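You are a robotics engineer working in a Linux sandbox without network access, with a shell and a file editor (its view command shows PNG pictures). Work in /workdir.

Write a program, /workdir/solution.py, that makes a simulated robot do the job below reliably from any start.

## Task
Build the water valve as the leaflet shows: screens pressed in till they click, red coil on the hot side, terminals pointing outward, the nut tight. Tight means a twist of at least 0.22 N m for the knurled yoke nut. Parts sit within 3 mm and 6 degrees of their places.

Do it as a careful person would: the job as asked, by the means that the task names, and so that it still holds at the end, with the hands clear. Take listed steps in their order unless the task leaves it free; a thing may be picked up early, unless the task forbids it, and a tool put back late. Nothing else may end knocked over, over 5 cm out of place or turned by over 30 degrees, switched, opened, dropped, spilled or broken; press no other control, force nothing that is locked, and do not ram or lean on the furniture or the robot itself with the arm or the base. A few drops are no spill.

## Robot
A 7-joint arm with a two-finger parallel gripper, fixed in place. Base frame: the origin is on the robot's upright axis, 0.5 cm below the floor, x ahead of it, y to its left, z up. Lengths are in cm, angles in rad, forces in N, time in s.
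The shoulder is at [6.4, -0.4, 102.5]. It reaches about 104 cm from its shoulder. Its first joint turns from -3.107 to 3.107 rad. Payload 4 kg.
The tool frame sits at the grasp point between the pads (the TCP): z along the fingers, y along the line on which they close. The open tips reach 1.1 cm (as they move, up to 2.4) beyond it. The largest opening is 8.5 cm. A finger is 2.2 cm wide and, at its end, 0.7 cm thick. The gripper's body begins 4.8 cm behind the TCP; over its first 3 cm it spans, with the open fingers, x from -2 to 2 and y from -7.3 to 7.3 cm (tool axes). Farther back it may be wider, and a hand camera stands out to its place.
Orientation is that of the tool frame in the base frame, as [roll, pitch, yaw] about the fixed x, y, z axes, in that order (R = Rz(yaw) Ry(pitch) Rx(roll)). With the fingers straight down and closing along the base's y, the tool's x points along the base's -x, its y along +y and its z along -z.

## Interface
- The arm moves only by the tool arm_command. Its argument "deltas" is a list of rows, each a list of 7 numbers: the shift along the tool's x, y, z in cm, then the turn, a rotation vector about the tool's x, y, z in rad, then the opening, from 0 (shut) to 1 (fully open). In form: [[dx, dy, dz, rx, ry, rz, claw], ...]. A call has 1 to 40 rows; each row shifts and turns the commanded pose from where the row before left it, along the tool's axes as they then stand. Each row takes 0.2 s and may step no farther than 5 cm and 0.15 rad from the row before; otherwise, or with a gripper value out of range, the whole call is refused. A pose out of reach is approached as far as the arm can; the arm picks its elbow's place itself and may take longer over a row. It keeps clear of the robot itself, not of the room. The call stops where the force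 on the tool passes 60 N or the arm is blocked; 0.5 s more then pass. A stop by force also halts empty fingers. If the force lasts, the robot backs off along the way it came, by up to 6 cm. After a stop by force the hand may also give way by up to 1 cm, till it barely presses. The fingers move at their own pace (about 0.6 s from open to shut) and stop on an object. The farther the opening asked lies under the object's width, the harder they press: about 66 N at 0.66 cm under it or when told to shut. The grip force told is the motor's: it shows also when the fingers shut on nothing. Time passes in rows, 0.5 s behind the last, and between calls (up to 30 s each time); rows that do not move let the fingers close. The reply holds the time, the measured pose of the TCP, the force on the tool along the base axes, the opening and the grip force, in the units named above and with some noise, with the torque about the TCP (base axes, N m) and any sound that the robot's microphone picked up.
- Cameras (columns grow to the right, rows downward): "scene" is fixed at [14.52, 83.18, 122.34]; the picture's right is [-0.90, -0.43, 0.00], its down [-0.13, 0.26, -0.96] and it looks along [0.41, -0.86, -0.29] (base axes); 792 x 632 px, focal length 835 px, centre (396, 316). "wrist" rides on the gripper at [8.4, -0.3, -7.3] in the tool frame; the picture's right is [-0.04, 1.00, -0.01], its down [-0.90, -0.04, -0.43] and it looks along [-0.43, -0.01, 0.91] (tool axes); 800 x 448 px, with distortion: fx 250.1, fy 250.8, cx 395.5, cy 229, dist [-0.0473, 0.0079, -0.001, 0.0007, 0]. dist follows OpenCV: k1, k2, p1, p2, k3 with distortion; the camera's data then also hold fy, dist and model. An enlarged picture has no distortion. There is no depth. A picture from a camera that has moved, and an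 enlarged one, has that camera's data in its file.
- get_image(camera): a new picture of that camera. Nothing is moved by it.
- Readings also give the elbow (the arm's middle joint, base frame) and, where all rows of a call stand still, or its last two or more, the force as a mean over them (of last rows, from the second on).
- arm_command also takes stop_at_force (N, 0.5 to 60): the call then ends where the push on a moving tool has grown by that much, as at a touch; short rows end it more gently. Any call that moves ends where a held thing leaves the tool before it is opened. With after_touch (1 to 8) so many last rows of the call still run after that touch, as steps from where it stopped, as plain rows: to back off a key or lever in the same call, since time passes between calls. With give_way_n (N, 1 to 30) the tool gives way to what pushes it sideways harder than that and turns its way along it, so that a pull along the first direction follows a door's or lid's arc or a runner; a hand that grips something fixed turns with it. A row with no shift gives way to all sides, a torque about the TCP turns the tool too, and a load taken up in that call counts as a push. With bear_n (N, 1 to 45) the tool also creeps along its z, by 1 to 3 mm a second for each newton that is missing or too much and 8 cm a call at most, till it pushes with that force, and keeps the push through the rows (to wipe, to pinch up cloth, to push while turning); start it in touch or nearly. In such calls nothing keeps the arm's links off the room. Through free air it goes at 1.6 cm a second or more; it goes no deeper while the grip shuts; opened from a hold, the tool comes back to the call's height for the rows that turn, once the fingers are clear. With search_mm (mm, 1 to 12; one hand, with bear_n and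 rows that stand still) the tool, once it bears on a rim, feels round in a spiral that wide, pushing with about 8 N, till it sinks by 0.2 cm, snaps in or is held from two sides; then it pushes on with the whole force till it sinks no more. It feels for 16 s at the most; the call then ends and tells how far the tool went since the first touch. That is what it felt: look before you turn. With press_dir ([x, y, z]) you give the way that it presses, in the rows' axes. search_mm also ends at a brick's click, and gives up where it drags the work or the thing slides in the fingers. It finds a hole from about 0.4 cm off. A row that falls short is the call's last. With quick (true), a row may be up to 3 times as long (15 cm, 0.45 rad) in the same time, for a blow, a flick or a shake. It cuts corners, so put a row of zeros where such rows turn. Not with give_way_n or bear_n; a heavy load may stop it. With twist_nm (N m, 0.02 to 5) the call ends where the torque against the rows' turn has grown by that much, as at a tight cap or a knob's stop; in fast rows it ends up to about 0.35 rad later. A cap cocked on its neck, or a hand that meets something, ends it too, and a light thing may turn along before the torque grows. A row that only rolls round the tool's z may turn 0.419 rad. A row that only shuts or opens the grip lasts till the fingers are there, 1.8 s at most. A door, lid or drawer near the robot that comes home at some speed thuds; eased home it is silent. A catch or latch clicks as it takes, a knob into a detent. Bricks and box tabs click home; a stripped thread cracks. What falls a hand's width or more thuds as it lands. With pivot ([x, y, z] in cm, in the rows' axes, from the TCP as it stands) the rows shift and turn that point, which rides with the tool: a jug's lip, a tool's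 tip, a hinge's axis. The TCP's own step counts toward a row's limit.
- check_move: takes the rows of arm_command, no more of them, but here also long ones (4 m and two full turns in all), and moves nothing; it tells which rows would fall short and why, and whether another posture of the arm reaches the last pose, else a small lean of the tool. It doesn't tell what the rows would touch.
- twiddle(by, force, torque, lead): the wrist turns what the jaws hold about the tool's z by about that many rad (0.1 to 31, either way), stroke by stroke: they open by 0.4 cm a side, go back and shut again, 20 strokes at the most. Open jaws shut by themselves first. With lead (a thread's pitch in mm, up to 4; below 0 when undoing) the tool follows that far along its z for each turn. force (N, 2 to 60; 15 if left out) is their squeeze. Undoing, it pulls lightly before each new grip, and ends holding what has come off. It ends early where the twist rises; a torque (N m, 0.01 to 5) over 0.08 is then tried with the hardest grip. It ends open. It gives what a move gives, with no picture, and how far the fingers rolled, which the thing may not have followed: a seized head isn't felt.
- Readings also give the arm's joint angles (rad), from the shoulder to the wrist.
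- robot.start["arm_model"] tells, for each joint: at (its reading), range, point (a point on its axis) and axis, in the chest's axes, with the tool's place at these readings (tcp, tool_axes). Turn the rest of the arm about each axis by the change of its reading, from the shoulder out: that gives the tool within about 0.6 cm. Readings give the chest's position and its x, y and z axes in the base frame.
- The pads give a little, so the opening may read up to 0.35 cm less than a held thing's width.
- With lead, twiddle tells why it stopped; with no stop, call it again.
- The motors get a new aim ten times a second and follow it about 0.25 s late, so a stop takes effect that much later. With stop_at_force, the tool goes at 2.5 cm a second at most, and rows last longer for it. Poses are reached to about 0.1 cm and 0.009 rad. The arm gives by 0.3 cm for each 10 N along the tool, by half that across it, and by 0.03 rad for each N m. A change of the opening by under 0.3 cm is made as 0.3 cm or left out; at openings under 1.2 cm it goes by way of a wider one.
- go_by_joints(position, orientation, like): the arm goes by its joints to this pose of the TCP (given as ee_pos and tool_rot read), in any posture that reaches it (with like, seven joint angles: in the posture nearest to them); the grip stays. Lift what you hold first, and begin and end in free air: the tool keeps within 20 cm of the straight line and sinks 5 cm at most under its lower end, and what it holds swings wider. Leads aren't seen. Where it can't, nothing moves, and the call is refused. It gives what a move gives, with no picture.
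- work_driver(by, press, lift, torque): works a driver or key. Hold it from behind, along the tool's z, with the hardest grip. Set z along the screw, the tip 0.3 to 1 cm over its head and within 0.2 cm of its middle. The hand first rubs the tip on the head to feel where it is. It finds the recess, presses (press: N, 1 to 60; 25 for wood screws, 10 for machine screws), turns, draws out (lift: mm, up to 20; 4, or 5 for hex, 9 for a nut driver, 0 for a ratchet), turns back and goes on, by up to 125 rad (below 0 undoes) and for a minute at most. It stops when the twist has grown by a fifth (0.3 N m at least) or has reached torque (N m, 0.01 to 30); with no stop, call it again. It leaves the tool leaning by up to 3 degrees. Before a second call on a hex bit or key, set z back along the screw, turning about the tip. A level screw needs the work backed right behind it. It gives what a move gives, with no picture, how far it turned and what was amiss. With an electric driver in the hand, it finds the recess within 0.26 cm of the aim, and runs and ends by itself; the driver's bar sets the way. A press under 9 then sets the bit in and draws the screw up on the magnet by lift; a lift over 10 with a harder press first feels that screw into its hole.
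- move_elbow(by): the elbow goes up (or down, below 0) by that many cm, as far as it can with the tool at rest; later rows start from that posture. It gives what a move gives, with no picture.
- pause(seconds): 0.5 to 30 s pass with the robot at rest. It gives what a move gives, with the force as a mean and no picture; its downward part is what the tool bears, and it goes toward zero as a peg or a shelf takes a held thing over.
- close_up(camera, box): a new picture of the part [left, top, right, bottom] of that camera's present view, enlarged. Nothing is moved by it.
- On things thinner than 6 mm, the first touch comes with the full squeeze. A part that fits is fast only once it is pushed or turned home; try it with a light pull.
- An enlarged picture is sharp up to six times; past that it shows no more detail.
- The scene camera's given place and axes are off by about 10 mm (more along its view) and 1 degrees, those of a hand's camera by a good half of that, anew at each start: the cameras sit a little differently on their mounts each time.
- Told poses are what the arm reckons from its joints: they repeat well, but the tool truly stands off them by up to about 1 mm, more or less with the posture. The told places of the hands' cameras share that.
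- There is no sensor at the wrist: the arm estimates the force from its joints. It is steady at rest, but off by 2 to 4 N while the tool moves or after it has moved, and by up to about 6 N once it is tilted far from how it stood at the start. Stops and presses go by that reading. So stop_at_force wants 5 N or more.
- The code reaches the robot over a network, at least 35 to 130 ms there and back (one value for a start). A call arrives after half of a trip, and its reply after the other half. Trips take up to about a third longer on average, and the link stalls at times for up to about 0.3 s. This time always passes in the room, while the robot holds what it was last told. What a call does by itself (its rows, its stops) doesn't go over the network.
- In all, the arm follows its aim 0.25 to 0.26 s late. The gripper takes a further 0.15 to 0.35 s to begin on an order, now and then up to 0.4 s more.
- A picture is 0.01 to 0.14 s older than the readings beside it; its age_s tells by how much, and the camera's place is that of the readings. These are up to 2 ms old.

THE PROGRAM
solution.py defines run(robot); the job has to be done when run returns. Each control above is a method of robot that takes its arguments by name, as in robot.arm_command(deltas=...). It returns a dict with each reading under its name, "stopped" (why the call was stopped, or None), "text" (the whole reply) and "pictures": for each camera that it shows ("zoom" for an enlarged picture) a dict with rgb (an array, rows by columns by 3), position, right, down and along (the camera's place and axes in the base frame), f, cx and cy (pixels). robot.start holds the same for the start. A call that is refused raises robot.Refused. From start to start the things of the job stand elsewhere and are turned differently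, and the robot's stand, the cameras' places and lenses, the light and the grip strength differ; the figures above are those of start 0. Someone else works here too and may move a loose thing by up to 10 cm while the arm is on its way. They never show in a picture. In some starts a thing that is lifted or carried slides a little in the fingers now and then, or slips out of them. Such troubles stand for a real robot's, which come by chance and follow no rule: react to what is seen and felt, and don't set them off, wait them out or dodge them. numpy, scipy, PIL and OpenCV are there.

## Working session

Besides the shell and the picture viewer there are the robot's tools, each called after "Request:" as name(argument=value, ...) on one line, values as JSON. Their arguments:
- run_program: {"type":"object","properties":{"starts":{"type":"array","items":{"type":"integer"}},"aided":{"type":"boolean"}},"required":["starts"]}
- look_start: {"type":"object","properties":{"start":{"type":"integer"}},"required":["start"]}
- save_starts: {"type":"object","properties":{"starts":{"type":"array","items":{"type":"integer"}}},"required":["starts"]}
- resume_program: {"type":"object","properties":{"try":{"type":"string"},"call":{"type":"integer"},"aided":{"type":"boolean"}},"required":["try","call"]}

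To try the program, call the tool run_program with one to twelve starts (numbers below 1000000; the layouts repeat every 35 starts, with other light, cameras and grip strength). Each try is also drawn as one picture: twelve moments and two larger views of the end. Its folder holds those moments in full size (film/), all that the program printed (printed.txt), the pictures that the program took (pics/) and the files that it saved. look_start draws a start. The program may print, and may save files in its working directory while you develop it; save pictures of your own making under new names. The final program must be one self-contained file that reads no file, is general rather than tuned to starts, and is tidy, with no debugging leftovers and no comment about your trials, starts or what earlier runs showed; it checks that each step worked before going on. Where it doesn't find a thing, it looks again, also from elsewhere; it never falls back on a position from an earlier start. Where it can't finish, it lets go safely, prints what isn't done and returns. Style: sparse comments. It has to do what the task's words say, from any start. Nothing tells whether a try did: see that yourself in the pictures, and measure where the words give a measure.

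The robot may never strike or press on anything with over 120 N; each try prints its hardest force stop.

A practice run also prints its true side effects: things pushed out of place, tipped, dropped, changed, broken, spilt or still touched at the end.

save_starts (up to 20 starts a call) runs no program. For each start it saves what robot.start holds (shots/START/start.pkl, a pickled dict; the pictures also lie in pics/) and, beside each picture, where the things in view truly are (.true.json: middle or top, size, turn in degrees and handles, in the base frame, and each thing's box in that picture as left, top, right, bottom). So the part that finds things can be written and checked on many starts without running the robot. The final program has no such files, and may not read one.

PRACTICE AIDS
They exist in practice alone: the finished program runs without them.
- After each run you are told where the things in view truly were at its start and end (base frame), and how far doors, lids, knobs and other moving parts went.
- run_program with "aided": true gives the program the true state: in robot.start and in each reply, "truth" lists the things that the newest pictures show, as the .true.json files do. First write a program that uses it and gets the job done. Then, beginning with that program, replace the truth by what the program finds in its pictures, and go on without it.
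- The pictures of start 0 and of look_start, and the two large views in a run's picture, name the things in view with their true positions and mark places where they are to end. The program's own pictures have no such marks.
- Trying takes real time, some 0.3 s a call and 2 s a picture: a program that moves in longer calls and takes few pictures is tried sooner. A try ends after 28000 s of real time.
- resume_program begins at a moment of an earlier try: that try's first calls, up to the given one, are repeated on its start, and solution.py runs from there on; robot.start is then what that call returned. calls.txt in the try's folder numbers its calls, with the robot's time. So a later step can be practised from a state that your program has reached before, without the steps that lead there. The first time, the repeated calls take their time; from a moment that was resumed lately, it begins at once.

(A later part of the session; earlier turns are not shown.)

```bash
cd /workdir && cat src/80_find.py src/45_thing.py
```

```text
# ---------------------------------------------------------------- finding the parts

class Finder(Workplace):
    """Keeps the list of the loose parts up to date."""
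    SURE, LIKELY = .7, .5

    def __init__(self, robot):
        super().__init__(robot)
        self.mistaken = []
        self.last_seen = None

    def neighbours(self, place, but=()):
        return [thing for thing in self.things(but) if norm(thing.middle - place) < thing.radius + 5]

    def has_room(self, thing, but=()):
        core = thing.middle + .7 * (thing.corners - thing.middle)
        return all((other.distance(core) < -.1).mean() < .15 and norm(other.middle - thing.middle) > .9
                   for other in self.neighbours(thing.middle, but))

    def best_guess(self, views, place, kinds, reach):
        found = recognise(views, place, kinds, self.valve.scale, reach, self.neighbours(place))
        for thing in found:
            thing.score -= .1 * sum(old.kind == thing.kind and norm(old.middle - thing.middle) < 1.5 for old in self.mistaken)
        log('guess', place, found[:3])  #D
        return sorted(filter(self.has_room, found), key=lambda thing: -thing.score)[:1]

    def look_down_on(self, place):
        eye = (self.arm.pose @ self.mount)[:3, 3]
        goal = self.overhead(max(norm((place - self.arm.shoulder)[:2]) - 4, 40), self.arm.azimuth(place), 45)
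        if norm(eye - (goal @ self.mount)[:3, 3]) > 7:
            self.arm.opening = WIDEST
            self.travel(goal)
        return self.close_view(place + UP, 8.5)

    def survey(self, needed, wide=None):
        """Looks on the table, then on the valve's plate, for those of the needed parts that are not known."""
        def missing():
            known = [thing.kind for thing in self.loose]
            kinds = [kind for kind in RESTS if known.count(kind) < needed.count(kind)]
            return kinds + ['rack'] * ('plunger' in kinds and 'rack' not in known)

        def accept(least):
            for thing in sorted(guesses, key=lambda thing: -thing.score):
                if thing.score > least and thing.kind in missing() and self.has_room(thing):
                    guesses.remove(thing)
                    self.loose.append(thing)
                    if thing.kind == 'rack':
                        self.look_in_rack(thing)

        def promise(spot):
            strength, place, colour = spot
            away = 0 if self.last_seen is None else min(norm((place - self.last_seen)[:2]), 30)
            return min(strength, .5) + .1 * strength * (colour != 'grey') - .015 * away - .02 * max(self.radius(place) - 80, 0)

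        if not missing():
            return
        guesses, views = [], []
        spots = self.table.spots(wide or self.sweep(7, 5), self.valve)
        for _, place, colour in sorted(spots, key=promise, reverse=True):
            kinds = [kind for kind in missing() if SHAPES[kind].colour == colour]
            column = place + np.outer((.3, 1.3, 2.5), UP)
            if kinds and self.radius(place) < 100 and all(thing.distance(column).min() > .8 for thing in self.loose):
                covering = [view for view in views[-6:] if view.inside(view.project(place + circle(6.5, 0, n=8))).all()]
                views += [] if covering else [self.look_down_on(place)]
                guesses += self.best_guess((covering or views)[-1:], place, kinds, 4 if colour == 'grey' else 2)
                accept(self.SURE)
        if missing():
            guesses += self.search_plate(missing())
            accept(self.LIKELY)
        log('SURVEY', self.loose)  #D

    def search_plate(self, kinds):
        middle = apply(self.valve.frame, (-2.2, 0, 2))
        self.arm.opening = WIDEST
        views = self.views_around(middle, 11 * self.valve.scale[0], 20, self.arm.azimuth(middle) + np.array([-1., PI, 1.]))
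        places = [(x, y, PLATE_TOP) for x in (-7.5, -2.5, 3) for y in (-6, 0, 6)]
        places += [(-2.6, y, z) for y in (-SIDE, SIDE) for z in (2.4, 4.5, 7.5)]
        return [thing for place in apply(self.valve.frame, places) for kind in kinds
                for thing in self.best_guess(views, place, [kind], 3.5)]

    def look_closely(self, thing, yaw):
        """Measures a loose thing from two sides, ending at this yaw; gives it, if it is there, and the views."""
        self.arm.opening = 5.5
        first = yaw - np.copysign(1.9, self.arm.wind(tool_pose(thing.middle, yaw)))
        views = self.views_around(thing.middle, thing.radius + 1.2, 9, (first, yaw))
        self.loose.remove(thing)
        self.last_seen = thing.middle
        others = self.neighbours(thing.middle)
        turn = .1 * (thing.kind not in ROUND or thing.tilt > .1)
        found = [with_colour(refine(thing, views, (.3, .3, .2, 0, 0, turn), (.5,) + FINE, others), views)]
        if found[0].score < .8 or thing.tilt > .01:
            place = np.r_[thing.middle[:2], thing.corners[:, 2].min()]
            found += recognise(views, place, [thing.kind], thing.scale, 2, others)
        best = max(found, key=lambda one: one.score)
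        leaning = with_colour(refine(best, views, (.3,) * 6, (.25, .2) + FINE, others), views)
        log('close', thing, '->', found[:3], leaning)  #D
        if leaning.score > best.score + .06:
            best = leaning
        if best.score < self.LIKELY + .03:
            self.mistaken.append(thing)
            return None, views
        self.loose.append(best)
        return best, views

    def look_in_rack(self, rack):
        rack, views = self.look_closely(rack, self.arm.azimuth(rack.middle) + 2.2)
        for x in (-RACK_HOLE, RACK_HOLE) if rack else ():
            plunger = Thing('plunger', frame(apply(rack.frame, (x, 0, .4))), rack.scale)
            plunger = refine(plunger, views, (.05, .05, .05, 0, 0, 0), others=[rack])
            log('in rack', plunger)  #D
            if plunger.score > .5:
                self.loose = [thing for thing in self.loose if thing is rack or norm(thing.middle - plunger.middle) > 2]
                self.loose.append(plunger)

    def seat(self, kind, side):
        x, foot, _ = SEATS[kind]
        place = apply(self.valve.stretch, (x, side * SIDE, foot))
        return Thing(kind, self.valve.pose @ frame(place) @ spin(PI / 2 * (side or 1)), self.valve.scale)

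    def seen_seated(self, step, views, lift=0.):
        """The part in its seat, if these views show it there."""
        seat = self.seat(*step)
        seat.pose = raised(seat.pose, lift)
        spread = (.04, .04, .1, 0, 0, 0) if step[0] == 'nut' else (.06, .06, .03, .01, .01, .02)
        part = refine(seat, views, spread, FINE[1:], self.things([self.fitted.get(step)] + self.loose))
        log('seated?', step, round(part.score, 2), part.middle - self.seat(*step).middle)  #D
        return part if part.score > .58 and norm(part.middle - seat.middle) < .25 else None

    def seen_askew(self, step, views):
        """The part, if these views show it caught on the way into its seat."""
        seat, others = self.seat(*step), self.things(self.loose)
        _, foot, mouth = SEATS[step[0]]
        turns = np.r_[np.zeros((1, 3)), circle(.2, 0, n=6), circle(.45, 0, n=8)]
        found = [refine(seat.moved(lift * UP, turn, seat.pose[:3, 3]), views, (.3, .3, .3, .15, .15, .1), (.4,) + FINE, others)
                 for lift in np.arange(.1, mouth - foot + .5, .6) for turn in turns]
        part = max(found, key=lambda one: one.score)
        log('askew?', part, part.middle - seat.middle)  #D
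        return part if part.score > .62 else None

    def seat_views(self, step):
        seat = self.seat(*step)
        self.arm.opening = 5.5
        yaws = bearing(self.valve.pose[:, 0]) + np.array([-1.9, -.6]) * (step[1] or 1)
        return self.views_around(seat.middle, seat.radius + 1, 11, yaws)


# ---------------------------------------------------------------- recognising things

FINE = (.2, .12, .08, .05, .03, .02)


class Thing:
    """A part, the rack or the valve's body at a pose; scale holds the kit's factors across and upright."""

    def __init__(self, kind, pose, scale, score=0.):
        self.kind, self.pose, self.scale, self.score = kind, pose, scale, score
        self.shape = SHAPES[kind]
        self.stretch = np.diag([scale[0], scale[0], scale[1], 1])
        self.radius = self.shape.radius * max(scale)

    @property
    def frame(self):
        return self.pose @ self.stretch

    @property
    def middle(self):
        return apply(self.frame, self.shape.centre)

    @property
    def corners(self):
        return apply(self.frame, self.shape.corners)

    @property
    def tilt(self):
        return np.arccos(np.clip(self.pose[2, 2], -1, 1))

    @property
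    def grips(self):
        return [(axis, width * self.scale[int(axis == 2)], apply(self.stretch, point), bite * self.scale[1])
                for axis, width, point, bite in GRIPS[self.kind]]

    def __repr__(self): return f'{self.kind}{round(np.degrees(self.tilt))}:{self.score:.2f}@{np.round(self.middle, 1)}'  #D
    def at(self, pose, score=0.):
        return Thing(self.kind, pose, self.scale, score)

    def moved(self, shift, turn, about):
        return self.at(frame(about + shift, turn) @ frame(-about) @ self.pose)

    def distance(self, points):
        return self.shape.distance(apply(inv(self.frame), points)) * self.scale[0]

    def seen_in(self, view, others=()):
        camera = inv(view.pose)
        return view, self.shape, camera @ self.frame, view.covers + [(other.shape, camera @ other.frame) for other in others]


def refine(thing, views, spread, reaches=FINE, others=()):
    """The thing fitted to the edges; spread limits its shift and its turn. Its score tells the match."""
    x = fit(lambda x: [thing.moved(x[:3], x[3:], thing.middle).seen_in(view, others) for view in views], spread, reaches)[0]
    found = thing.moved(x[:3], x[3:], thing.middle)
    matches = np.concatenate([edge_match(*found.seen_in(view, others)) for view in views])
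    found.score = matches.sum() / max(len(matches), 25 * len(views))
    return found


def with_colour(thing, views):
    """Lets the colour count in a thing's score, and gives the benefit of a doubt to standing upright."""
    contrast = np.mean([Patch(view, thing).contrast(thing) for view in views])
    return thing.at(thing.pose, .7 * thing.score + .3 * contrast + .08 / len(views) * (thing.tilt < .1))


def recognise(views, place, kinds, scale, reach, others=()):
    """Ways in which things of these kinds may lie near a place, the likeliest first."""
    found = []
    for kind, (tilt, roll) in [(kind, rest) for kind in kinds for rest in RESTS[kind]]:
        thing = Thing(kind, pitch(np.radians(tilt)) @ spin(np.radians(roll)), scale)
        thing.pose = frame(place - (*thing.middle[:2], thing.corners[:, 2].min() * (tilt != 0))) @ thing.pose
        count = 1 if kind in ROUND and tilt % 180 == 0 else 36
        turned = [thing.moved(0, (0, 0, 2 * PI * i / count), thing.middle) for i in range(count)]
        guesses = [patch.best_place(one) for patch in [Patch(view, thing, reach) for view in views] for one in turned]
        several = len(views) > 1
        spread = (.3, .3, .4 * several, *[.05 * several * (tilt != 0)] * 2, .1 * (count > 1))
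        thing = refine(max(guesses, key=lambda guess: guess.score), views, spread,
                       (.6,) * several + (.2,) + FINE, others)
        found.append(with_colour(thing, views))
    return sorted(found, key=lambda thing: -thing.score)
```

```bash
cd /workdir && cat src/10_geom.py src/20_shape.py src/30_parts.py src/50_arm.py
```

```text
"""Builds the water valve: screens, diaphragms, plungers, guides, coils, yoke, nut. Lengths in cm."""
import itertools
from collections import Counter
from contextlib import suppress
from functools import cached_property, lru_cache

import cv2
import numpy as np
from numpy.linalg import inv, norm
from scipy import ndimage
from scipy.spatial.transform import Rotation

PI = np.pi
UP = np.array([0., 0., 1.])


class Failed(Exception):
    """A step did not work; it may be tried again."""


# ---------------------------------------------------------------- frames

def frame(shift=(0, 0, 0), turn=(0, 0, 0)):
    T = np.eye(4)
    T[:3, :3] = cv2.Rodrigues(np.array(turn, float))[0]
    T[:3, 3] = shift
    return T


def spin(yaw):
    return frame(turn=(0, 0, yaw))


def pitch(angle):
    return frame(turn=(0, angle, 0))


def raised(T, height):
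    return frame((0, 0, height)) @ T


def apply(T, points):
    return np.asarray(points, float) @ T[:3, :3].T + T[:3, 3]


def rotvec(T):
    return Rotation.from_matrix(T[:3, :3]).as_rotvec()


def wrap(angle):
    return (angle + PI) % (2 * PI) - PI


def bearing(v):
    return np.arctan2(v[1], v[0])


def dot(a, b):
    return (a * b).sum(-1)


def unit(v):
    return v / np.maximum(norm(v, axis=-1, keepdims=True), 1e-9)


def ramp(x, low, high):
    return np.clip((x - low) / (high - low), 0, 1)


def circle(radius, z, x=0., y=0., n=24):
    a = np.arange(n) * 2 * PI / n
    return np.c_[x + radius * np.cos(a), y + radius * np.sin(a), np.full(n, z)]


# ---------------------------------------------------------------- shapes

class Shape:
    """Upright cylinders and boxes, with the edges that a camera can see on them."""

    def __init__(self, colour=None, step=.12):
        self.colour, self.step = colour, step
        self.cylinders, self.boxes, self.hulls = [], [], []
        self.points, self.tangents = np.zeros((0, 3)), np.zeros((0, 3))

    def _edge(self, points, tangents):
        self.points = np.r_[self.points, points]
        self.tangents = np.r_[self.tangents, np.broadcast_to(tangents, points.shape)]
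        return self

    def _along(self, a, b):
        a, b = np.array(a, float), np.array(b, float)
        n = max(1, round(norm(b - a) / self.step))
        return a + np.outer((np.arange(n) + .5) / n, b - a)

    def line(self, *corners):
        for a, b in zip(corners, corners[1:]):
            self._edge(self._along(a, b), unit(np.subtract(b, a)))
        return self

    def ring(self, radius, z, x=0., y=0.):
        points = circle(radius, z, x, y, max(20, round(2 * PI * radius / self.step)))
        return self._edge(points, np.cross(UP, points - (x, y, z)) / radius)

    def cylinder(self, radius, z0, z1, x=0., y=0., rims=(0, 1), bore=0.):
        self.cylinders.append((radius, z0, z1, np.array([x, y]), bore))
        self.hulls.append(np.r_[circle(radius, z0, x, y), circle(radius, z1, x, y)])
        for i in rims:
            self.ring(radius, (z0, z1)[i], x, y)
        return self

    def box(self, xs, ys, zs, edges=True):
        corners = np.array(list(itertools.product(xs, ys, zs)), float)
        self.boxes.append((corners.min(0), corners.max(0)))
        self.hulls.append(corners)
        for a, b in itertools.combinations(corners, 2):
            if edges and np.count_nonzero(a != b) == 1:
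                self.line(a, b)
        return self

    def hides(self, points, eye, slack=0.012):
        ray = eye - points
        ray[np.abs(ray) < 1e-9] = 1e-9
        hidden = np.zeros(len(points), bool)
        for low, high in self.boxes:
            a, b = (low + slack - points) / ray, (high - slack - points) / ray
            hidden |= np.maximum(np.minimum(a, b).max(1), 0) < np.maximum(a, b).min(1)
        flat = (ray[:, :2] ** 2).sum(1)
        for radius, z0, z1, centre, bore in self.cylinders:
            off = points[:, :2] - centre
            mid = -(off * ray[:, :2]).sum(1) / flat
            outer, inner = (np.sqrt(np.maximum(mid ** 2 - ((off ** 2).sum(1) - r ** 2) / flat, 0))
                            for r in (radius - slack, bore + slack))
            a, b = (z0 + slack - points[:, 2]) / ray[:, 2], (z1 - slack - points[:, 2]) / ray[:, 2]
            enter = np.maximum(np.maximum(mid - outer, np.minimum(a, b)), 0)
            leave = np.minimum(mid + outer, np.maximum(a, b))
            hidden |= (enter < leave) & ((enter < mid - inner) | (leave > mid + inner))
        return hidden

    def edges(self, eye):
        points, tangents = [self.points], [self.tangents]
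        for radius, z0, z1, centre, _ in self.cylinders:
            off = eye[:2] - centre
            if norm(off) > 1.5 * radius:
                for a in bearing(off) + np.arccos(radius / norm(off)) * np.array([-1, 1]):
                    x, y = centre + radius * np.array([np.cos(a), np.sin(a)])
                    points.append(self._along((x, y, z0), (x, y, z1)))
                    tangents.append(np.broadcast_to(UP, points[-1].shape))
        points, tangents = np.concatenate(points), np.concatenate(tangents)
        seen = ~self.hides(points, eye)
        return points[seen], tangents[seen]

    def distance(self, points):
        gaps = [np.maximum(low - points, points - high) for low, high in self.boxes]
        gaps += [np.stack([norm(points[..., :2] - centre, axis=-1) - radius,
                           np.maximum(z0 - points[..., 2], points[..., 2] - z1)], -1)
                 for radius, z0, z1, centre, _ in self.cylinders]
        return np.min([norm(np.maximum(gap, 0), axis=-1) + np.minimum(gap.max(-1), 0) for gap in gaps], 0)

    @cached_property
    def corners(self):
        return np.concatenate(self.hulls)

    @cached_property
    def centre(self):
        return (self.corners.min(0) + self.corners.max(0)) / 2 * UP

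    @cached_property
    def radius(self):
        return norm(self.corners - self.centre, axis=1).max()


# ---------------------------------------------------------------- the kit, at a scale of one

SIDE, INLET_X, RACK_HOLE = 3., -5.2, 2.2
PLATE_TOP, BOWL_FLOOR, BOWL_RIM, INLET_RIM, STUD_TOP = .4, 3., 3.8, 5.2, 8.9


def valve_shape():
    shape = Shape(step=.15).box((-3.8, -1.6), (-6, 6), (.4, .8), edges=False)
    shape.box((-1, 1), (-3, 3), (.4, 2.4), edges=False).box((0, 4.8), (-.8, .8), (.8, 2.4), edges=False)
    shape.cylinder(.3, 4.2, STUD_TOP, rims=())
    for y in (-SIDE, SIDE):
        shape.box((INLET_X, 0), (y - 1, y + 1), (.4, 2.4), edges=False)
        shape.cylinder(1.56, .4, BOWL_RIM, 0, y, rims=(1,), bore=1.2).ring(1.145, 3.67, 0, y).ring(.177, BOWL_FLOOR, 0, y)
        shape.cylinder(1.35, .4, 5.17, INLET_X, y, rims=(1,), bore=1.1).ring(1.022, 5.1, INLET_X, y)
        shape.cylinder(1.6, 2.87, 3.27, INLET_X, y)
        shape.line(*[(-7.9 + .7 * a, y + 1.8 * b, .41) for a, b in ((1, 1), (1, -1), (-1, -1), (-1, 1), (1, 1))])
    shape.step = .5
    return shape.box((-9, 4.6), (-8, 8), (0, .31))


def coil_shape(colour):
    shape = Shape(colour, .2).box((-1.43, 1.43), (-1.33, 1.33), (.03, 2.53))
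    shape.box((1.43, 2.09), (-.98, .98), (.9, 1.96))
    for y in (-.55, .55):
        shape.box((2.1, 3.), (y - .03, y + .03), (1.1, 1.7))
    shape.step = .07
    return shape.ring(.643, 2.6).ring(.643, 0)


def yoke_shape():
    shape = Shape('grey', .2).box((-4.4, 4.4), (-1.2, 1.2), (0, .2), edges=False)
    for side in (-1, 1):
        shape.box((-4.38, 4.38), (side * 1.11, side * 1.3), (.03, 1.05))
        for z in (0, .2):
            shape.line((side * 4.4, -1.1, z), (side * 4.4, 1.1, z))
    shape.step = .08
    for radius, x in ((.685, -SIDE), (.375, 0), (.685, SIDE)):
        shape.ring(radius, .2, x).ring(radius, 0, x)
    return shape


SHAPES = {
    'valve': valve_shape(),
    'screen': Shape('yellow').cylinder(.995, .09, .59).ring(.79, .59)
                     .box((-.725, .725), (-.145, .145), (.57, 1.97)),
    'diaphragm': Shape('black').cylinder(1.123, 0, .2, rims=(1,))
                        .cylinder(.6, .2, 1.7, rims=(1,), bore=.42).ring(.36, 1.63),
    'plunger': Shape('grey', .08).cylinder(.33, .1, 2.7).ring(.265, 2.8).ring(.265, 0),
    'guide': Shape('yellow').cylinder(1.1, .07, 1.9).cylinder(.6, 1.9, 5.3).ring(.4, 5.5),
    'red coil': coil_shape('red'),
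    'blue coil': coil_shape('blue'),
    'yoke': yoke_shape(),
    'nut': Shape('black').cylinder(.8, 0, 1.45, rims=(0,)).cylinder(1.39, 1.48, 2.43, rims=(0,))
                  .ring(1.342, 2.5).ring(.327, 2.5).ring(.327, 0),
    'rack': Shape('grey', .2).box((-4, 4), (-1.6, 1.6), (0, 1.4)).ring(.39, 1.4, -RACK_HOLE).ring(.39, 1.4, RACK_HOLE),
}

# Ways to hold a part, the one for fitting first: closing axis (None on a round face), width,
# the point between the pads and how far the fingertips go past it.
COIL_GRIPS = [(1, 2.8, (0, 0, 1.4), .8), (0, 4.5, (.75, 0, 1.4), .7), (2, 2.6, (0, 0, 1.3), .7)]
GRIPS = {
    'screen': [(1, .3, (0, 0, 1.6), .4), (None, 2., (0, 0, .4), .3)],
    'diaphragm': [(None, 1.2, (0, 0, 1.35), .38), (None, 2.24, (0, 0, .15), .4)],
    'plunger': [(None, .66, (0, 0, 2.25), .6), (None, .66, (0, 0, 2.2), .2)],
    'guide': [(None, 1.2, (0, 0, 4.), .9), (None, 1.2, (0, 0, 3.6), .5), (None, 2.2, (0, 0, 1.3), .7)],
    'red coil': COIL_GRIPS,
    'blue coil': COIL_GRIPS,
    'yoke': [(1, 2.6, (0, 0, .6), .35), (2, 1.1, (0, .6, .55), 1.), (2, 1.1, (0, -.6, .55), 1.)],
    'nut': [(None, 2.8, (0, 0, 1.95), .5), (None, 1.6, (0, 0, .6), .5)],
}

# In the valve's frame: x of the seat, the height of the part's foot there, and where the way in begins.
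SEATS = {
    'screen': (INLET_X, 4.4, INLET_RIM), 'diaphragm': (0, BOWL_FLOOR, BOWL_RIM), 'plunger': (0, 3.8, 4.7),
    'guide': (0, 3.25, 6.6), 'red coil': (0, 5.15, 8.75), 'blue coil': (0, 5.15, 8.75), 'yoke': (0, 7.75, STUD_TOP),
    'nut': (0, 7.95, STUD_TOP),
}

# Ways in which a thing can lie: its tilt, and its roll about its own axis, in degrees.
COIL_RESTS = [(0, 0), (180, 0), (90, 90), (90, -90), (-90, 0)]
RESTS = {
    'screen': [(0, 0), (121, 90), (100, 0), (90, 45), (90, 90), (90, 135)], 'diaphragm': [(0, 0), (109, 0), (180, 0)],
    'plunger': [(0, 0), (90, 0)], 'guide': [(0, 0), (97, 0)], 'red coil': COIL_RESTS, 'blue coil': COIL_RESTS,
    'yoke': [(0, 0), (180, 0), (90, 90)], 'nut': [(0, 0), (90, 0), (68, 0), (180, 0)], 'rack': [(0, 0)],
}
ROUND = ('diaphragm', 'plunger', 'guide', 'nut')


def finger_shape(width):
    """The two fingers, in the tool's frame."""
    shape, tip = Shape(), tip_reach(width)
    for side in (-1, 1):
        inner, outer = side * width / 2, side * (width / 2 + .65)
        shape.line((1.1, outer, tip - 1.6), (1.1, outer, tip - .5)).line((-1.1, inner, tip - 3.3), (-1.1, inner, tip - .5))
        shape.line((.96, inner, tip - .14), (.96, outer, tip - .14)).line((-.6, inner, tip), (.6, inner, tip))
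    return shape


def finger_cover(width):
    shape, tip = Shape(), tip_reach(width)
    for side in (-1, 1):
        shape.box((-1.15, 1.1), side * (width / 2 + np.array([-.05, .72])), (tip - 6, tip), edges=False)
        shape.box((-1, 1), side * (width / 2 + np.array([.3, 1.5])), (tip - 6, tip - 1.6), edges=False)
    return shape


# ---------------------------------------------------------------- arm

DOWN = np.diag([-1., 1., -1., 1.])
WIDEST = 8.5
LEANS = (0, .1, -.1, .2, -.2, .3, -.3, .45, -.45, .6, -.6, .75, .9, 1.05)


def tool_pose(place, yaw, lean=0.):
    """Fingers down; at yaw 0 the camera is on the -x side, and a positive lean lifts the camera."""
    return frame(place) @ spin(yaw) @ pitch(lean) @ DOWN


def yaw_and_swing(T):
    _, _, z, w = Rotation.from_matrix((T @ DOWN)[:3, :3]).as_quat()
    yaw = 2 * np.arctan2(z, w)
    return yaw, rotvec(spin(-yaw) @ T @ DOWN)


def tip_reach(width):
    """How far the fingertips stand beyond the TCP at this opening."""
    return np.sqrt(5.72 ** 2 - (width / 2 - .55) ** 2) - 3.29


def hand_balls(width):
    """Balls (x, y, z, radius) in the tool's frame that enclose fingers, camera and wrist."""
    half, tip = width / 2, tip_reach(width)
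    side = [(x, half + .33, tip - z, .4) for x in (-.7, 0, .7) for z in (.4, 1.2)]
    side += [(0, half + .7, tip - 2.5, .95), (0, half + .8, tip - 3.7, 1.05), (0, half + 1.5, tip - 5.3, 1.6),
             (0, 3.5 + .4 * half, -5.4, 2.), (0, 4.3 + .24 * half, -7.8, 2.), (5.5, 2.5, -17, 2.8)]
    middle = [(0, 0, -6.8, 2.), (0, 0, -11, 4.2), (0, 0, -15, 4.6), (0, 0, -20, 4.7), (0, 0, -25, 4.7),
              (0, 0, -31, 5.5), (9, 0, -8.8, 3.2), (6, 0, -12, 2.5)]
    return np.r_[side, np.multiply(side, (1, -1, 1, 1)), middle]


class Arm:
    """Moves the tool through absolute poses and keeps the latest readings."""

    def __init__(self, robot):
        self.robot, self.sounds = robot, ''
        self.note(robot.start)
        self.aim = self.pose.copy()
        self.opening = min(self.width, WIDEST)
        model = robot.start['arm_model']
        joints = np.array(model['point'], float)
        self.shoulder = np.array(robot.start['chest position']) + (*joints[0, :2], joints[1, 2])
        self.links = norm(np.diff([joints[1], joints[3], joints[5], model['tcp']], axis=0), axis=1)

    def note(self, reply):
        self.reply = reply
        self.pose = frame(reply['ee_pos'], Rotation.from_euler('xyz', reply['tool_rot']).as_rotvec())
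        self.force = np.array(reply['force'], float)
        self.width = reply['grip_width']
        self.sounds += ' '.join(line for line in reply.get('text', '').splitlines() if line.startswith('heard'))
        return reply

    def azimuth(self, place):
        return bearing(place[:2] - self.shoulder[:2])

    def limbs(self, poses):
        """Wrist and elbow, from the shoulder, when the tool is in these poses and the elbow is up."""
        upper, fore, hand = self.links
        wrist = poses[..., :3, 3] - hand * poses[..., :3, 2] - self.shoulder
        far = norm(wrist, axis=-1, keepdims=True)
        along = np.clip((upper ** 2 - fore ** 2 + far ** 2) / (2 * far), -upper, upper)
        above = unit(UP - wrist * wrist[..., 2:] / far ** 2)
        return wrist, along * wrist / far + np.sqrt(upper ** 2 - along ** 2) * above

    def wind(self, poses):
        """About where the last joint stands."""
        wrist, elbow = self.limbs(poses)
        hinge, level = np.cross(unit(wrist - elbow), poses[..., :3, 2]), unit(np.cross(UP, wrist))
        hinge += np.maximum(.2 - dot(hinge, level), 0)[..., None] * level
        return np.arctan2(dot(hinge, poses[..., :3, 0]), -dot(hinge, poses[..., :3, 1]))

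    def slack(self, poses):
        """How far poses lie inside what the arm reaches with its wrist bent down; below zero they are outside."""
        wrist, elbow = self.limbs(poses)
        far, forearm = norm(wrist, axis=-1), unit(wrist - elbow)
        bend = np.arccos(np.clip(dot(forearm, poses[..., :3, 2]), -1, 1))
        down = dot(np.cross(forearm, poses[..., :3, 2]), unit(np.cross(UP, wrist)))
        return np.min([sum(self.links[:2]) - 1.2 - far, far - 25.5, 20 * (2. - bend), 20 * (down - .2)], 0)

    def strain(self, poses):
        return 5 * np.maximum(-self.slack(poses), 0) + 40 * np.maximum(np.abs(self.wind(poses)) - 2.65, 0)

    def between(self, A, B, step=4., turn=.14):
        """Poses from A to B with the wrist on a straight line, turning the way that the last joint allows."""
        (yaw, swing), (yaw_b, swing_b) = yaw_and_swing(A), yaw_and_swing(B)
        wind = self.wind(A)
        if A is self.aim:
            joint = self.reply['joint angles'][6]
            wind = joint + wrap(wind - joint)
        roll = self.wind(B) - wind + wrap(self.azimuth(B[:3, 3]) - self.azimuth(A[:3, 3]))
        roll += wrap(yaw_b - yaw - roll)
        hand = frame((0, 0, self.links[2]))
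        a, b = (A @ inv(hand))[:3, 3], (B @ inv(hand))[:3, 3]

        def at(t):
            return frame(a + t * (b - a)) @ spin(yaw + t * roll) @ frame(turn=swing + t * (swing_b - swing)) @ DOWN @ hand

        length = 8 * norm(np.diff([at(t)[:3, 3] for t in np.linspace(0, 1, 9)], axis=0), axis=1).max()
        n = int(max(length / step, (abs(roll) + norm(swing_b - swing)) / turn)) + 1
        return [at(t) for t in np.arange(1, n + 1) / n]

    def send(self, poses, **options):
        """Runs through the poses; gives the reason if the arm stopped short."""
        for first in range(0, len(poses), 40):
            rows = []
            for T in poses[first:first + 40]:
                step = inv(self.aim) @ T
                rows.append([round(float(v), 6) for v in (*step[:3, 3], *rotvec(step), self.opening / WIDEST)])
                self.aim = T
            stopped = self.note(self.robot.arm_command(deltas=rows, **options))['stopped']
            if stopped:
                self.aim = self.pose.copy()
                return stopped
        return None

    def go(self, *goals, step=4., **options):
        poses = [self.aim]
        for goal in goals:
            poses += self.between(poses[-1], goal, step)
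        stopped = self.send(poses[1:] + [goals[-1]], **options)
        off = inv(self.aim) @ self.pose
        if norm(off[:3, 3]) > .2 or norm(rotvec(off)) > .012:
            self.aim = self.pose.copy()
        return stopped

    def grip(self, opening):
        self.opening = float(np.clip(opening, 0, WIDEST))
        self.send([self.aim] * 2)

    def twiddle(self, **options):
        stopped = self.note(self.robot.twiddle(**options))['stopped']
        self.aim, self.opening = self.pose.copy(), self.width
        return stopped


def open_sight(view, mount, width):
    """Mask of the pixels that the hand does not cover; mount is the camera's pose in the tool's frame."""
    mask = np.ones(view.rgb.shape[:2], np.uint8)
    ball = np.concatenate([circle(np.cos(a), np.sin(a), n=12) for a in np.linspace(-1.2, 1.2, 5)])
    for *centre, radius in hand_balls(width):
        if centre[0] < 4 and centre[2] > -12:
            points = apply(inv(mount), centre + (radius + 1.) * ball)
            uv = view.pixels(points[points[:, 2] > .5])
            if len(uv) > 2:
                cv2.fillConvexPoly(mask, cv2.convexHull(uv.astype(np.int32)), 0)
    return mask
```

```bash
cd /workdir && cat src/40_view.py; cat dev/build.sh dev/sum.sh dev/ed.py dev/lib.py dev/drv_log.py dev/drv_main.py
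```

```text
# ---------------------------------------------------------------- pictures

class View:
    """A picture and the told pose of its camera."""

    def __init__(self, picture):
        self.rgb = np.ascontiguousarray(picture['rgb'], np.uint8)
        self.size = np.array(self.rgb.shape[1::-1])
        self.focal = np.array([picture['f'], picture.get('fy', picture['f'])], float)
        self.centre = np.array([picture['cx'], picture['cy']], float)
        self.dist = np.array(picture.get('dist', np.zeros(5)), float)
        axes = np.array([picture['right'], picture['down'], picture['along']], float).T
        self.told = frame(picture['position'], Rotation.from_matrix(axes).as_rotvec())
        self.pose, self.covers = self.told, []

    def pixels(self, points):
        """Pixels of points that are given in the camera's frame."""
        depth = np.maximum(points[..., 2], .1)
        x, y = np.clip(points[..., 0] / depth, -4, 4), np.clip(points[..., 1] / depth, -4, 4)
        if self.dist.any():
            k1, k2, p1, p2, k3 = self.dist
            rr = x * x + y * y
            gain = np.maximum(1 + rr * (k1 + rr * (k2 + rr * k3)), .7)
            x, y = (x * gain + 2 * p1 * x * y + p2 * (rr + 2 * x * x),
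                    y * gain + 2 * p2 * x * y + p1 * (rr + 2 * y * y))
        return np.stack([x, y], -1) * self.focal + self.centre

    def project(self, points):
        return self.pixels(apply(inv(self.pose), points))

    def inside(self, uv, margin=0):
        return ((uv >= margin) & (uv <= self.size - 1 - margin)).all(-1)

    def on_level(self, uv, z):
        """Where the rays of these pixels meet the height z."""
        uv = np.asarray(uv, float)
        rays = np.concatenate([(uv - self.centre) / self.focal, np.ones(uv.shape[:-1] + (1,))], -1)
        for _ in range(25 if self.dist.any() else 0):
            rays[..., :2] -= .4 * (self.pixels(rays) - uv) / self.focal
        rays = rays @ self.pose[:3, :3].T
        return self.pose[:3, 3] + rays * (z - self.pose[2, 3]) / np.minimum(rays[..., 2:], -.05)

    @property
    @lru_cache(9)
    def log(self):
        return np.log(cv2.GaussianBlur(self.rgb.astype(np.float32), (0, 0), .7) + 25)

    @property
    @lru_cache(3)
    def colours(self):
        """For each colour class a map from 0 to 1. The table is the picture's main green-blue tint."""
        soft = cv2.GaussianBlur(self.rgb.astype(np.float32), (0, 0), .6 if self.dist.any() else 1.2)
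        red, green, blue = np.moveaxis(np.log(soft + 8), -1, 0)
        cool, cold, light = green - red, blue - green, soft[..., 1:].max(-1)
        likely = (cool > .16) & (cold > -.8 * cool) & (cold < .7 * cool) & (light > 40)
        if likely.mean() < .01:
            likely = cool >= np.percentile(cool, 99)
        a, b = max(np.median(cool[likely]), .2), np.median(cold[likely])
        tint, bluer = (a * cool + b * cold) / (a * a + b * b), (a * cold - b * cool) / np.hypot(a, b)
        dim = min(.62 * np.percentile(light[likely], 15), 48)
        maps = {
            'table': ramp(tint, .48, .72) * ramp(bluer, .3, .2) * ramp(bluer, -.22, -.12) * ramp(light, .8 * dim, 1.1 * dim),
            'yellow': ramp(cold - .3 * min(b, 0), -.22, -.4) * ramp(cool + .6 * cold, .1, -.05) * ramp(cool - cold, -.3, -.1),
            'red': ramp(cool, -.25, -.45) * ramp(cool - cold, -.15, -.35),
            'blue': ramp(bluer, .19, .29) * ramp(cold, .2, .32) * ramp(cool, -.15, 0)}
        maps['grey'] = np.clip(1 - sum(maps.values()), 0, 1)
        dark = ramp(np.log((light + 8) / (np.percentile(light[likely], 75) + 8)), 0, -1.6)
        maps['black'] = maps['grey'] * (.45 + .55 * dark) + .15 * maps['table'] * dark
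        return {name: m.astype(np.float32) for name, m in maps.items()}

    def sample(self, image, points):
        uv = self.project(points)
        u, v = np.moveaxis(np.clip(np.round(uv), 0, self.size - 1).astype(int), -1, 0)
        return (image[v, u].T * self.inside(uv).T).T

    @property
    @lru_cache(3)
    def grain(self):
        """The direction of the edge at each pixel, as a complex number of twice the angle."""
        z = ((cv2.Sobel(self.log, -1, 1, 0) + 1j * cv2.Sobel(self.log, -1, 0, 1)) ** 2).sum(-1)
        return (z / (np.abs(z) + .3 ** 2)).astype(np.complex64)

    def best_overlay(self, uv, normals, reach, step):
        """Shifts, turns and scales an outline as a whole to where it lies best on the edges."""
        grain = cv2.GaussianBlur(self.grain.view(np.float32).reshape(*self.grain.shape, 2), (0, 0), .7 * step)
        grain = np.pad(grain[..., 0] + 1j * grain[..., 1], 1)
        line = np.arange(-int(reach / step), int(reach / step) + 1) * step
        shifts = (line[:, None] + 1j * line).ravel()
        points, every = uv @ (1, 1j), len(uv) // 250 + 1
        middle, facing = points.mean(), (normals @ (1, -1j))[::every] ** 2
        notch = 1.2 * step / max(np.std(points), step)
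        sizes, turns = (np.arange(-int(most / notch), int(most / notch) + 1) * notch for most in (.14, .05))
        best = (-np.inf, points)
        for factor in np.exp(sizes[:, None] + 1j * turns).ravel():
            if abs(factor - 1) * np.std(points) < .5 * reach:
                moved = middle + (points - middle) * factor
                at = moved[::every] + shifts[:, None]
                u, v = (np.clip(a + 1.5, 0, n + 1).astype(int) for a, n in zip((at.real, at.imag), self.size))
                scores = (grain[v, u] @ facing).real * (1 - .15 * np.abs(shifts / reach) ** 2)
                best = max(best, (scores.max(), moved + shifts[scores.argmax()]), key=lambda b: b[0])
        return np.c_[best[1].real, best[1].imag]

    def nearest_edges(self, uv, normals, reach):
        """Distance along each normal to the likeliest edge, and how clear that edge is."""
        step = max(.5, reach / 10)
        offsets = np.arange(-26, 27) * step
        sideways = np.linspace(-1, 1, 5)[:, None, None, None] * (2 + step) * (normals[:, ::-1] * (1, -1))[:, None]
        grid = (uv[:, None] + offsets[:, None] * normals[:, None] + sideways).astype(np.float32)
        profile = cv2.remap(self.log, grid.reshape(-1, len(offsets), 2), None, cv2.INTER_LINEAR,
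                            borderMode=cv2.BORDER_REPLICATE).reshape(5, len(uv), -1, 3).mean(0)
        slope = ndimage.gaussian_filter1d(profile, 1., axis=1, order=1, mode='nearest')
        strength = norm(slope - .5 * slope.mean(-1, keepdims=True), axis=-1) / min(step, 1.)
        clear = strength ** 2 / (strength ** 2 + .025 ** 2)
        peak = strength >= ndimage.maximum_filter1d(strength, 3, axis=1)
        merit = peak * clear * strength ** .25 * np.exp(-.5 * (offsets / reach) ** 2)
        rows, best = np.arange(len(uv)), merit[:, 1:-1].argmax(1) + 1
        a, b, c = (strength[rows, best + k] for k in (-1, 0, 1))
        fine = np.clip((a - c) / np.minimum(2 * (a - 2 * b + c), -1e-9), -.5, .5)
        return offsets[best] + fine * step, clear[rows, best] * (merit[rows, best] > 0)


def outline(view, shape, M, covers=()):
    """The visible edge points of a shape that M puts in the camera's frame, their pixels and normals."""
    points, tangents = shape.edges(inv(M)[:3, 3])
    uv = view.pixels(apply(M, points))
    keep = view.inside(uv, 3)
    for cover, C in covers:
        keep &= ~cover.hides(apply(inv(C) @ M, points), inv(C)[:3, 3])
    points, tangents, uv = points[keep], tangents[keep], uv[keep]
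    along = unit(view.pixels(apply(M, points + .01 * tangents)) - uv)
    return points, uv, along[:, ::-1] * (1, -1)


def fit(scene, spread, reaches=(.15, .1, .06, .04, .025, .02), start=None):
    """Adjusts x till the shapes of scene(x), a list of (view, shape, M, covers), lie on the pictures' edges.

    spread is how far each entry of x may lie from zero, reaches how far edges are sought in each round.
    Gives x and, for each item, the share of edges found.
    """
    spread = np.array(spread, float)
    free = np.flatnonzero(spread)
    x = np.zeros(len(spread)) if start is None else np.array(start, float)
    for reach in reaches:
        matches, weights, widths, shares = [], [], [], []
        for view, shape, M, covers in scene(x):
            points, uv, normals = outline(view, shape, M, covers)
            offset = clear = np.zeros(0)
            zoom = width = 1.
            if len(points):
                zoom = view.focal[0] / max(apply(M, points)[:, 2].mean(), 1.)
                width = max(1.5, reach * zoom)
                offset, clear = view.nearest_edges(uv, normals, width)
                if reach > .25:
                    offset = ((view.best_overlay(uv, normals, width, max(.09 * zoom, 1.)) - uv) * normals).sum(1)
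                    clear = np.ones(len(uv))
            matches.append((points, uv + offset[:, None] * normals, normals / zoom))
            weights.append(clear)
            widths.append(np.full(len(points), .7 * width / zoom))
            shares.append((np.sqrt(clear) * (np.abs(offset) < width)).sum() / max(len(points), 12))

        def misses(x):
            return np.concatenate([((view.pixels(apply(M, points)) - goal) * normals).sum(1)
                                   for (view, _, M, _), (points, goal, normals) in zip(scene(x), matches)])

        weights, widths, miss = np.concatenate(weights), np.concatenate(widths), misses(x)
        J = np.array([(misses(x + 1e-4 * np.eye(len(x))[i]) - miss) / 1e-4 for i in free]).T
        change = np.zeros(len(free))
        for soften in (4, 2, 1, 1):
            w = weights / (1 + ((miss + J @ change) / widths / soften) ** 2) ** 2 / (3 * widths) ** 2
            change = -np.linalg.solve((J.T * w) @ J + np.diag(spread[free] ** -2.),
                                      (J.T * w) @ miss + x[free] / spread[free] ** 2)
        x[free] += change
    return x, np.array(shares)



def edge_match(view, shape, M, covers=()):
    """For each visible point of a shape's outline, how well an edge in the picture follows it; 1 at best."""
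    _, uv, normals = outline(view, shape, M, covers)
    leeway = max(1., .025 * view.focal[0] / max(M[2, 3], 1.))
    at = np.round(uv + leeway * np.linspace(-1, 1, 5)[:, None, None] * normals)
    u, v = np.clip(at, 0, view.size - 1).astype(int).T
    return (view.grain[v, u].T * (normals @ (1, -1j)) ** 2).real.max(0)


def silhouette(shape, to_pixels, size):
    """Weights that give the mean inside a shape's silhouette less the mean just outside it."""
    mask = np.zeros((size, size), np.uint8)
    for hull in shape.hulls:
        cv2.fillConvexPoly(mask, cv2.convexHull(np.int32(np.round(16 * to_pixels(hull)))), 1, shift=4)
    border = cv2.dilate(mask, np.ones((7, 7), np.uint8)) - mask
    return np.float32(mask / mask.sum() - border / max(border.sum(), 1))


class Patch:
    """A small, coarse cut-out of a view round a thing, for matching the thing's colour and outline."""
    SIZE = 57

    def __init__(self, view, thing, reach=0.):
        self.view = view
        off = apply(inv(view.pose), thing.middle)
        self.step = thing.radius * view.focal[0] * norm(off) / off[2] ** 2 / 24
        self.margin = int(24 * reach / thing.radius)
        self.corner = view.project(thing.middle) - self.SIZE // 2 * self.step
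        layers = np.dstack([view.colours[thing.shape.colour], view.grain.real, view.grain.imag])
        size, fine = self.SIZE + 2 * self.margin, int(self.step) + 1
        origin = self.corner - (self.margin + .5 - .5 / fine) * self.step
        layers = cv2.warpAffine(layers, np.c_[np.eye(2) * self.step / fine, origin], (size * fine,) * 2,
                                flags=cv2.INTER_LINEAR | cv2.WARP_INVERSE_MAP)
        self.layers = cv2.resize(layers, (size, size), interpolation=cv2.INTER_AREA)
        self.layers[..., 1:] = cv2.GaussianBlur(self.layers, (0, 0), .9)[..., 1:] * max(1, .55 * self.step)

    def to_pixels(self, thing):
        return lambda points: (self.view.project(apply(thing.frame, points)) - self.corner) / self.step

    def contrast(self, thing):
        return (silhouette(thing.shape, self.to_pixels(thing), self.SIZE) * self.layers[..., 0]).sum()

    def best_place(self, thing):
        """The thing, shifted sideways to where it matches best."""
        view, pattern = self.view, np.zeros((self.SIZE,) * 2, complex)
        _, uv, normals = outline(view, thing.shape, inv(view.pose) @ thing.frame)
        u, v = np.clip(np.round((uv - self.corner) / self.step), 0, self.SIZE - 1).astype(int).T
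        np.add.at(pattern, (v, u), (normals @ (1, 1j)) ** 2 / max(len(uv), 20))
        pattern = np.dstack([silhouette(thing.shape, self.to_pixels(thing), self.SIZE), pattern.real, pattern.imag])
        _, score, _, at = cv2.minMaxLoc(cv2.matchTemplate(self.layers, np.float32(pattern), cv2.TM_CCORR))
        middle = view.on_level(view.project(thing.middle) + np.subtract(at, self.margin) * self.step, thing.middle[2])
        return thing.at(frame(middle - thing.middle) @ thing.pose, score)

#!/bin/sh
cd /workdir
if [ -n "$1" ]; then cat src/*.py > solution.py; echo "import pickle" >> solution.py; for f in "$@"; do cat dev/drv_$f.py >> solution.py; done
else cat src/*.py | grep -v '#D$' > solution.py; fi
python3 -m py_compile solution.py
#!/bin/bash
# usage: dev/sum.sh RUN
for d in $(ls -d /workdir/runs/$1_start* | sort -V); do
echo "== $(basename $d) $(tail -1 $d/log.txt | cut -c1-60) | $(tail -1 $d/printed.txt 2>/dev/null| cut -c1-90) | guesses $(grep -c ^guess $d/log.txt) | $(grep ^TWIST $d/log.txt | cut -d[ -f1 | tr '\n' ' ')"
awk '/^=====/{st=$2 $3 $4} /^MISHAP|^SET DOWN|^askew|^lowered [123]|REFUSED|^POSTURE|heard: (thud|crack)/{print "   " NR, st, substr($0,1,110)}' $d/log.txt | head -${2:-14}
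done
def ed(p, *pairs):
    p='/workdir/src/'+p; s=open(p).read()
    for a,b in zip(pairs[::2],pairs[1::2]):
        assert s.count(a)==1, (s.count(a), a)
        s=s.replace(a,b)
    open(p,'w').write(s)
import glob, pickle, sys, json, os
exec(compile(''.join(open(f).read() for f in sorted(glob.glob('/workdir/src/*.py'))), 'all_src', 'exec'))
sys.path.insert(0, '/workdir/tmp')
from mont import mont
np.set_printoptions(suppress=True, linewidth=200, precision=3)
def load(f):
    o = pickle.load(open(f, 'rb'))
    v = View(list(o['pictures'].values())[0]); v.o = o
    return v
def draw(items, views=None):
    ims = {}
    for v, s, M, c in items:
        im = ims.setdefault(id(v), v.rgb[:, :, ::-1].copy())
        for u in outline(v, s, M, c)[1]:
            cv2.circle(im, tuple(int(a) for a in np.round(u * 16)), 14, (255, 0, 255), -1, cv2.LINE_AA, 4)
    return list(ims.values())
def tri(obs):
    A = np.zeros((3, 3)); b = np.zeros(3)
    for v, uv in obs:
        d = unit(v.on_level(uv, 0) - v.pose[:3, 3]); P = np.eye(3) - np.outer(d, d); A += P; b += P @ v.pose[:3, 3]
    return np.linalg.solve(A, b)
def truth(s):
    T = {}
    for c in ('scene', 'wrist'):
        for t in json.load(open(f'/workdir/shots/{s}/pics/000_{c}.true.json'))['things']: T[(t['name'], tuple(t['centre']))] = t
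    return list(T.values())
def table_z(s): return float(np.median([t['foot_top_z'][0] for t in truth(s)]))
class Fake:
    def __init__(s, run):
        s.start = pickle.load(open(run + '/start.pkl', 'rb')); s.start['pictures'] = {'wrist': rawpic(run + '/pics/000_wrist.png')}
def rawpic(f):
    return dict(json.load(open(f[:-4] + '.json')), rgb=cv2.imread(f)[:, :, ::-1])
def pics(run, w=None):
    P = pickle.load(open(run + '/pics.pkl', 'rb')); F = sorted(glob.glob(run + '/pics/*.png'), key=lambda f: int(os.path.basename(f).split('_')[0]))[2:]
    assert len(P) == len(F), (len(P), len(F))
    V = []
    for p, f in zip(P, F):
        v = View(rawpic(f)); v.__dict__.update(p); v.file = f; V.append(v)
        if w is not None:
            v.pose = v.told @ w.fix
            if v.dist.any(): v.open = open_sight(v, w.mount, v.width)
    return V
NOM={'coil yoke':(8.8,2.6,1.1),'diaphragm':(2.2,2.2,1.7),'plunger':(.66,.66,2.8),'plunger guide':(2.2,2.2,5.5),'red coil':(4.5,2.8,2.6),'inlet screen':(1.98,1.98,2.),'knurled yoke nut':(2.8,2.8,2.5)}
def true_scale(s):
    lo=np.zeros(2); hi=np.ones(2)*9
    for t in truth(s):
        if t['name'] in NOM and t['tilt']<3:
            for k,j in ((0,0),(1,2)):
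                lo[k]=max(lo[k],(t['size'][j]-.05)/NOM[t['name']][j]); hi[k]=min(hi[k],(t['size'][j]+.05)/NOM[t['name']][j])
    return (lo+hi)/2,(hi-lo)/2
def calibrated(s,n='008'):
    run=f'/workdir/runs/{n}_start{s}'; w=Workplace(Fake(run)); w.fix,pose,sc=pickle.load(open(run+'/cal.pkl','rb')); w.valve=Thing('valve',pose,sc); w.table.z=pose[2,3]
    return w,pics(run,w)
KN={'plunger guide':'guide','coil yoke':'yoke','inlet screen':'screen','knurled yoke nut':'nut','plunger rack':'rack'}
def short(t): return f"{t.kind[:5]}{round(np.degrees(t.tilt))}:{t.score:.2f}"+(f"({t.parts[0]:.2f},{t.parts[1]:.2f})" if hasattr(t,'parts') else '')
log=print
def builder(s,n):
    w0,V=calibrated(s,n); w=Builder(w0.robot); w.fix,w.valve=w0.fix,w0.valve; w.table.z=w0.table.z
    for v in V:
        if not v.dist.any(): v.covers=[(finger_cover(v.width), inv(w.mount))]
    return w,V
def bright(im,g=.6): return np.uint8(255*(im/255.)**g)
def label(im,t):
    im=np.ascontiguousarray(im); cv2.putText(im,str(t),(8,30),0,.9,(0,255,255),2); return im
import time as _t
np.set_printoptions(suppress=True, linewidth=220, precision=3)
_log = open('log.txt', 'w')
def log(*a): print(*a, file=_log, flush=True)
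class Spy:
    def __init__(s, r): s.r = r; s.start = r.start; s.n = 0; s.tag = ''; s.truth = r.start.get('truth'); s.last = r.start; pickle.dump({k: v for k, v in r.start.items() if k != 'pictures'}, open('start.pkl', 'wb')); s.pics = []
    def __getattr__(s, name):
        def call(**kw):
            s.n += 1
            try: o = getattr(s.r, name)(**kw)
            except s.r.Refused as e:
                log('#', s.n, name, 'REFUSED', e); raise
            if o.get('pictures'):
                s.truth = o.get('truth'); s.pics.append(dict(n=s.n, tag=s.tag, truth=s.truth, width=s.last['grip_width'], pos=s.last['ee_pos'])); pickle.dump(s.pics, open('pics.pkl', 'wb'))
                log('#', s.n, 'PIC', len(s.pics) - 1, name, s.tag)
            elif 'ee_pos' in o:
                s.last = o
                known = ('time', 'ee_pos', 'tool_rot', 'force', 'torque', 'grip_', 'joint', 'elbow', 'chest', 'mean')
                extra = [l for l in o['text'].split('\n') if not l.startswith(known)]
                log('#', s.n, name[:7], len(kw.get('deltas', ())), {k: v for k, v in kw.items() if k != 'deltas'} or '', o['time'], o['ee_pos'], 'F', o['force'], 'Tz', o['torque'][2], 'w', o['grip_width'], o['grip_force'], 'q7', o['joint angles'][6], 'el', round(o['elbow'][2]), *extra)
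            return o
        return s.r.Refused if name == 'Refused' else call
_run = run
def run(robot):
    r = Spy(robot); t0 = _t.time()
    try: _run(r)
    finally: pickle.dump(r.pics, open('pics.pkl', 'wb')); log('END real', round(_t.time() - t0), 'cpu', round(_t.process_time()), 'pics', len(r.pics), 'MB', __import__('resource').getrusage(0).ru_maxrss // 1024)
```

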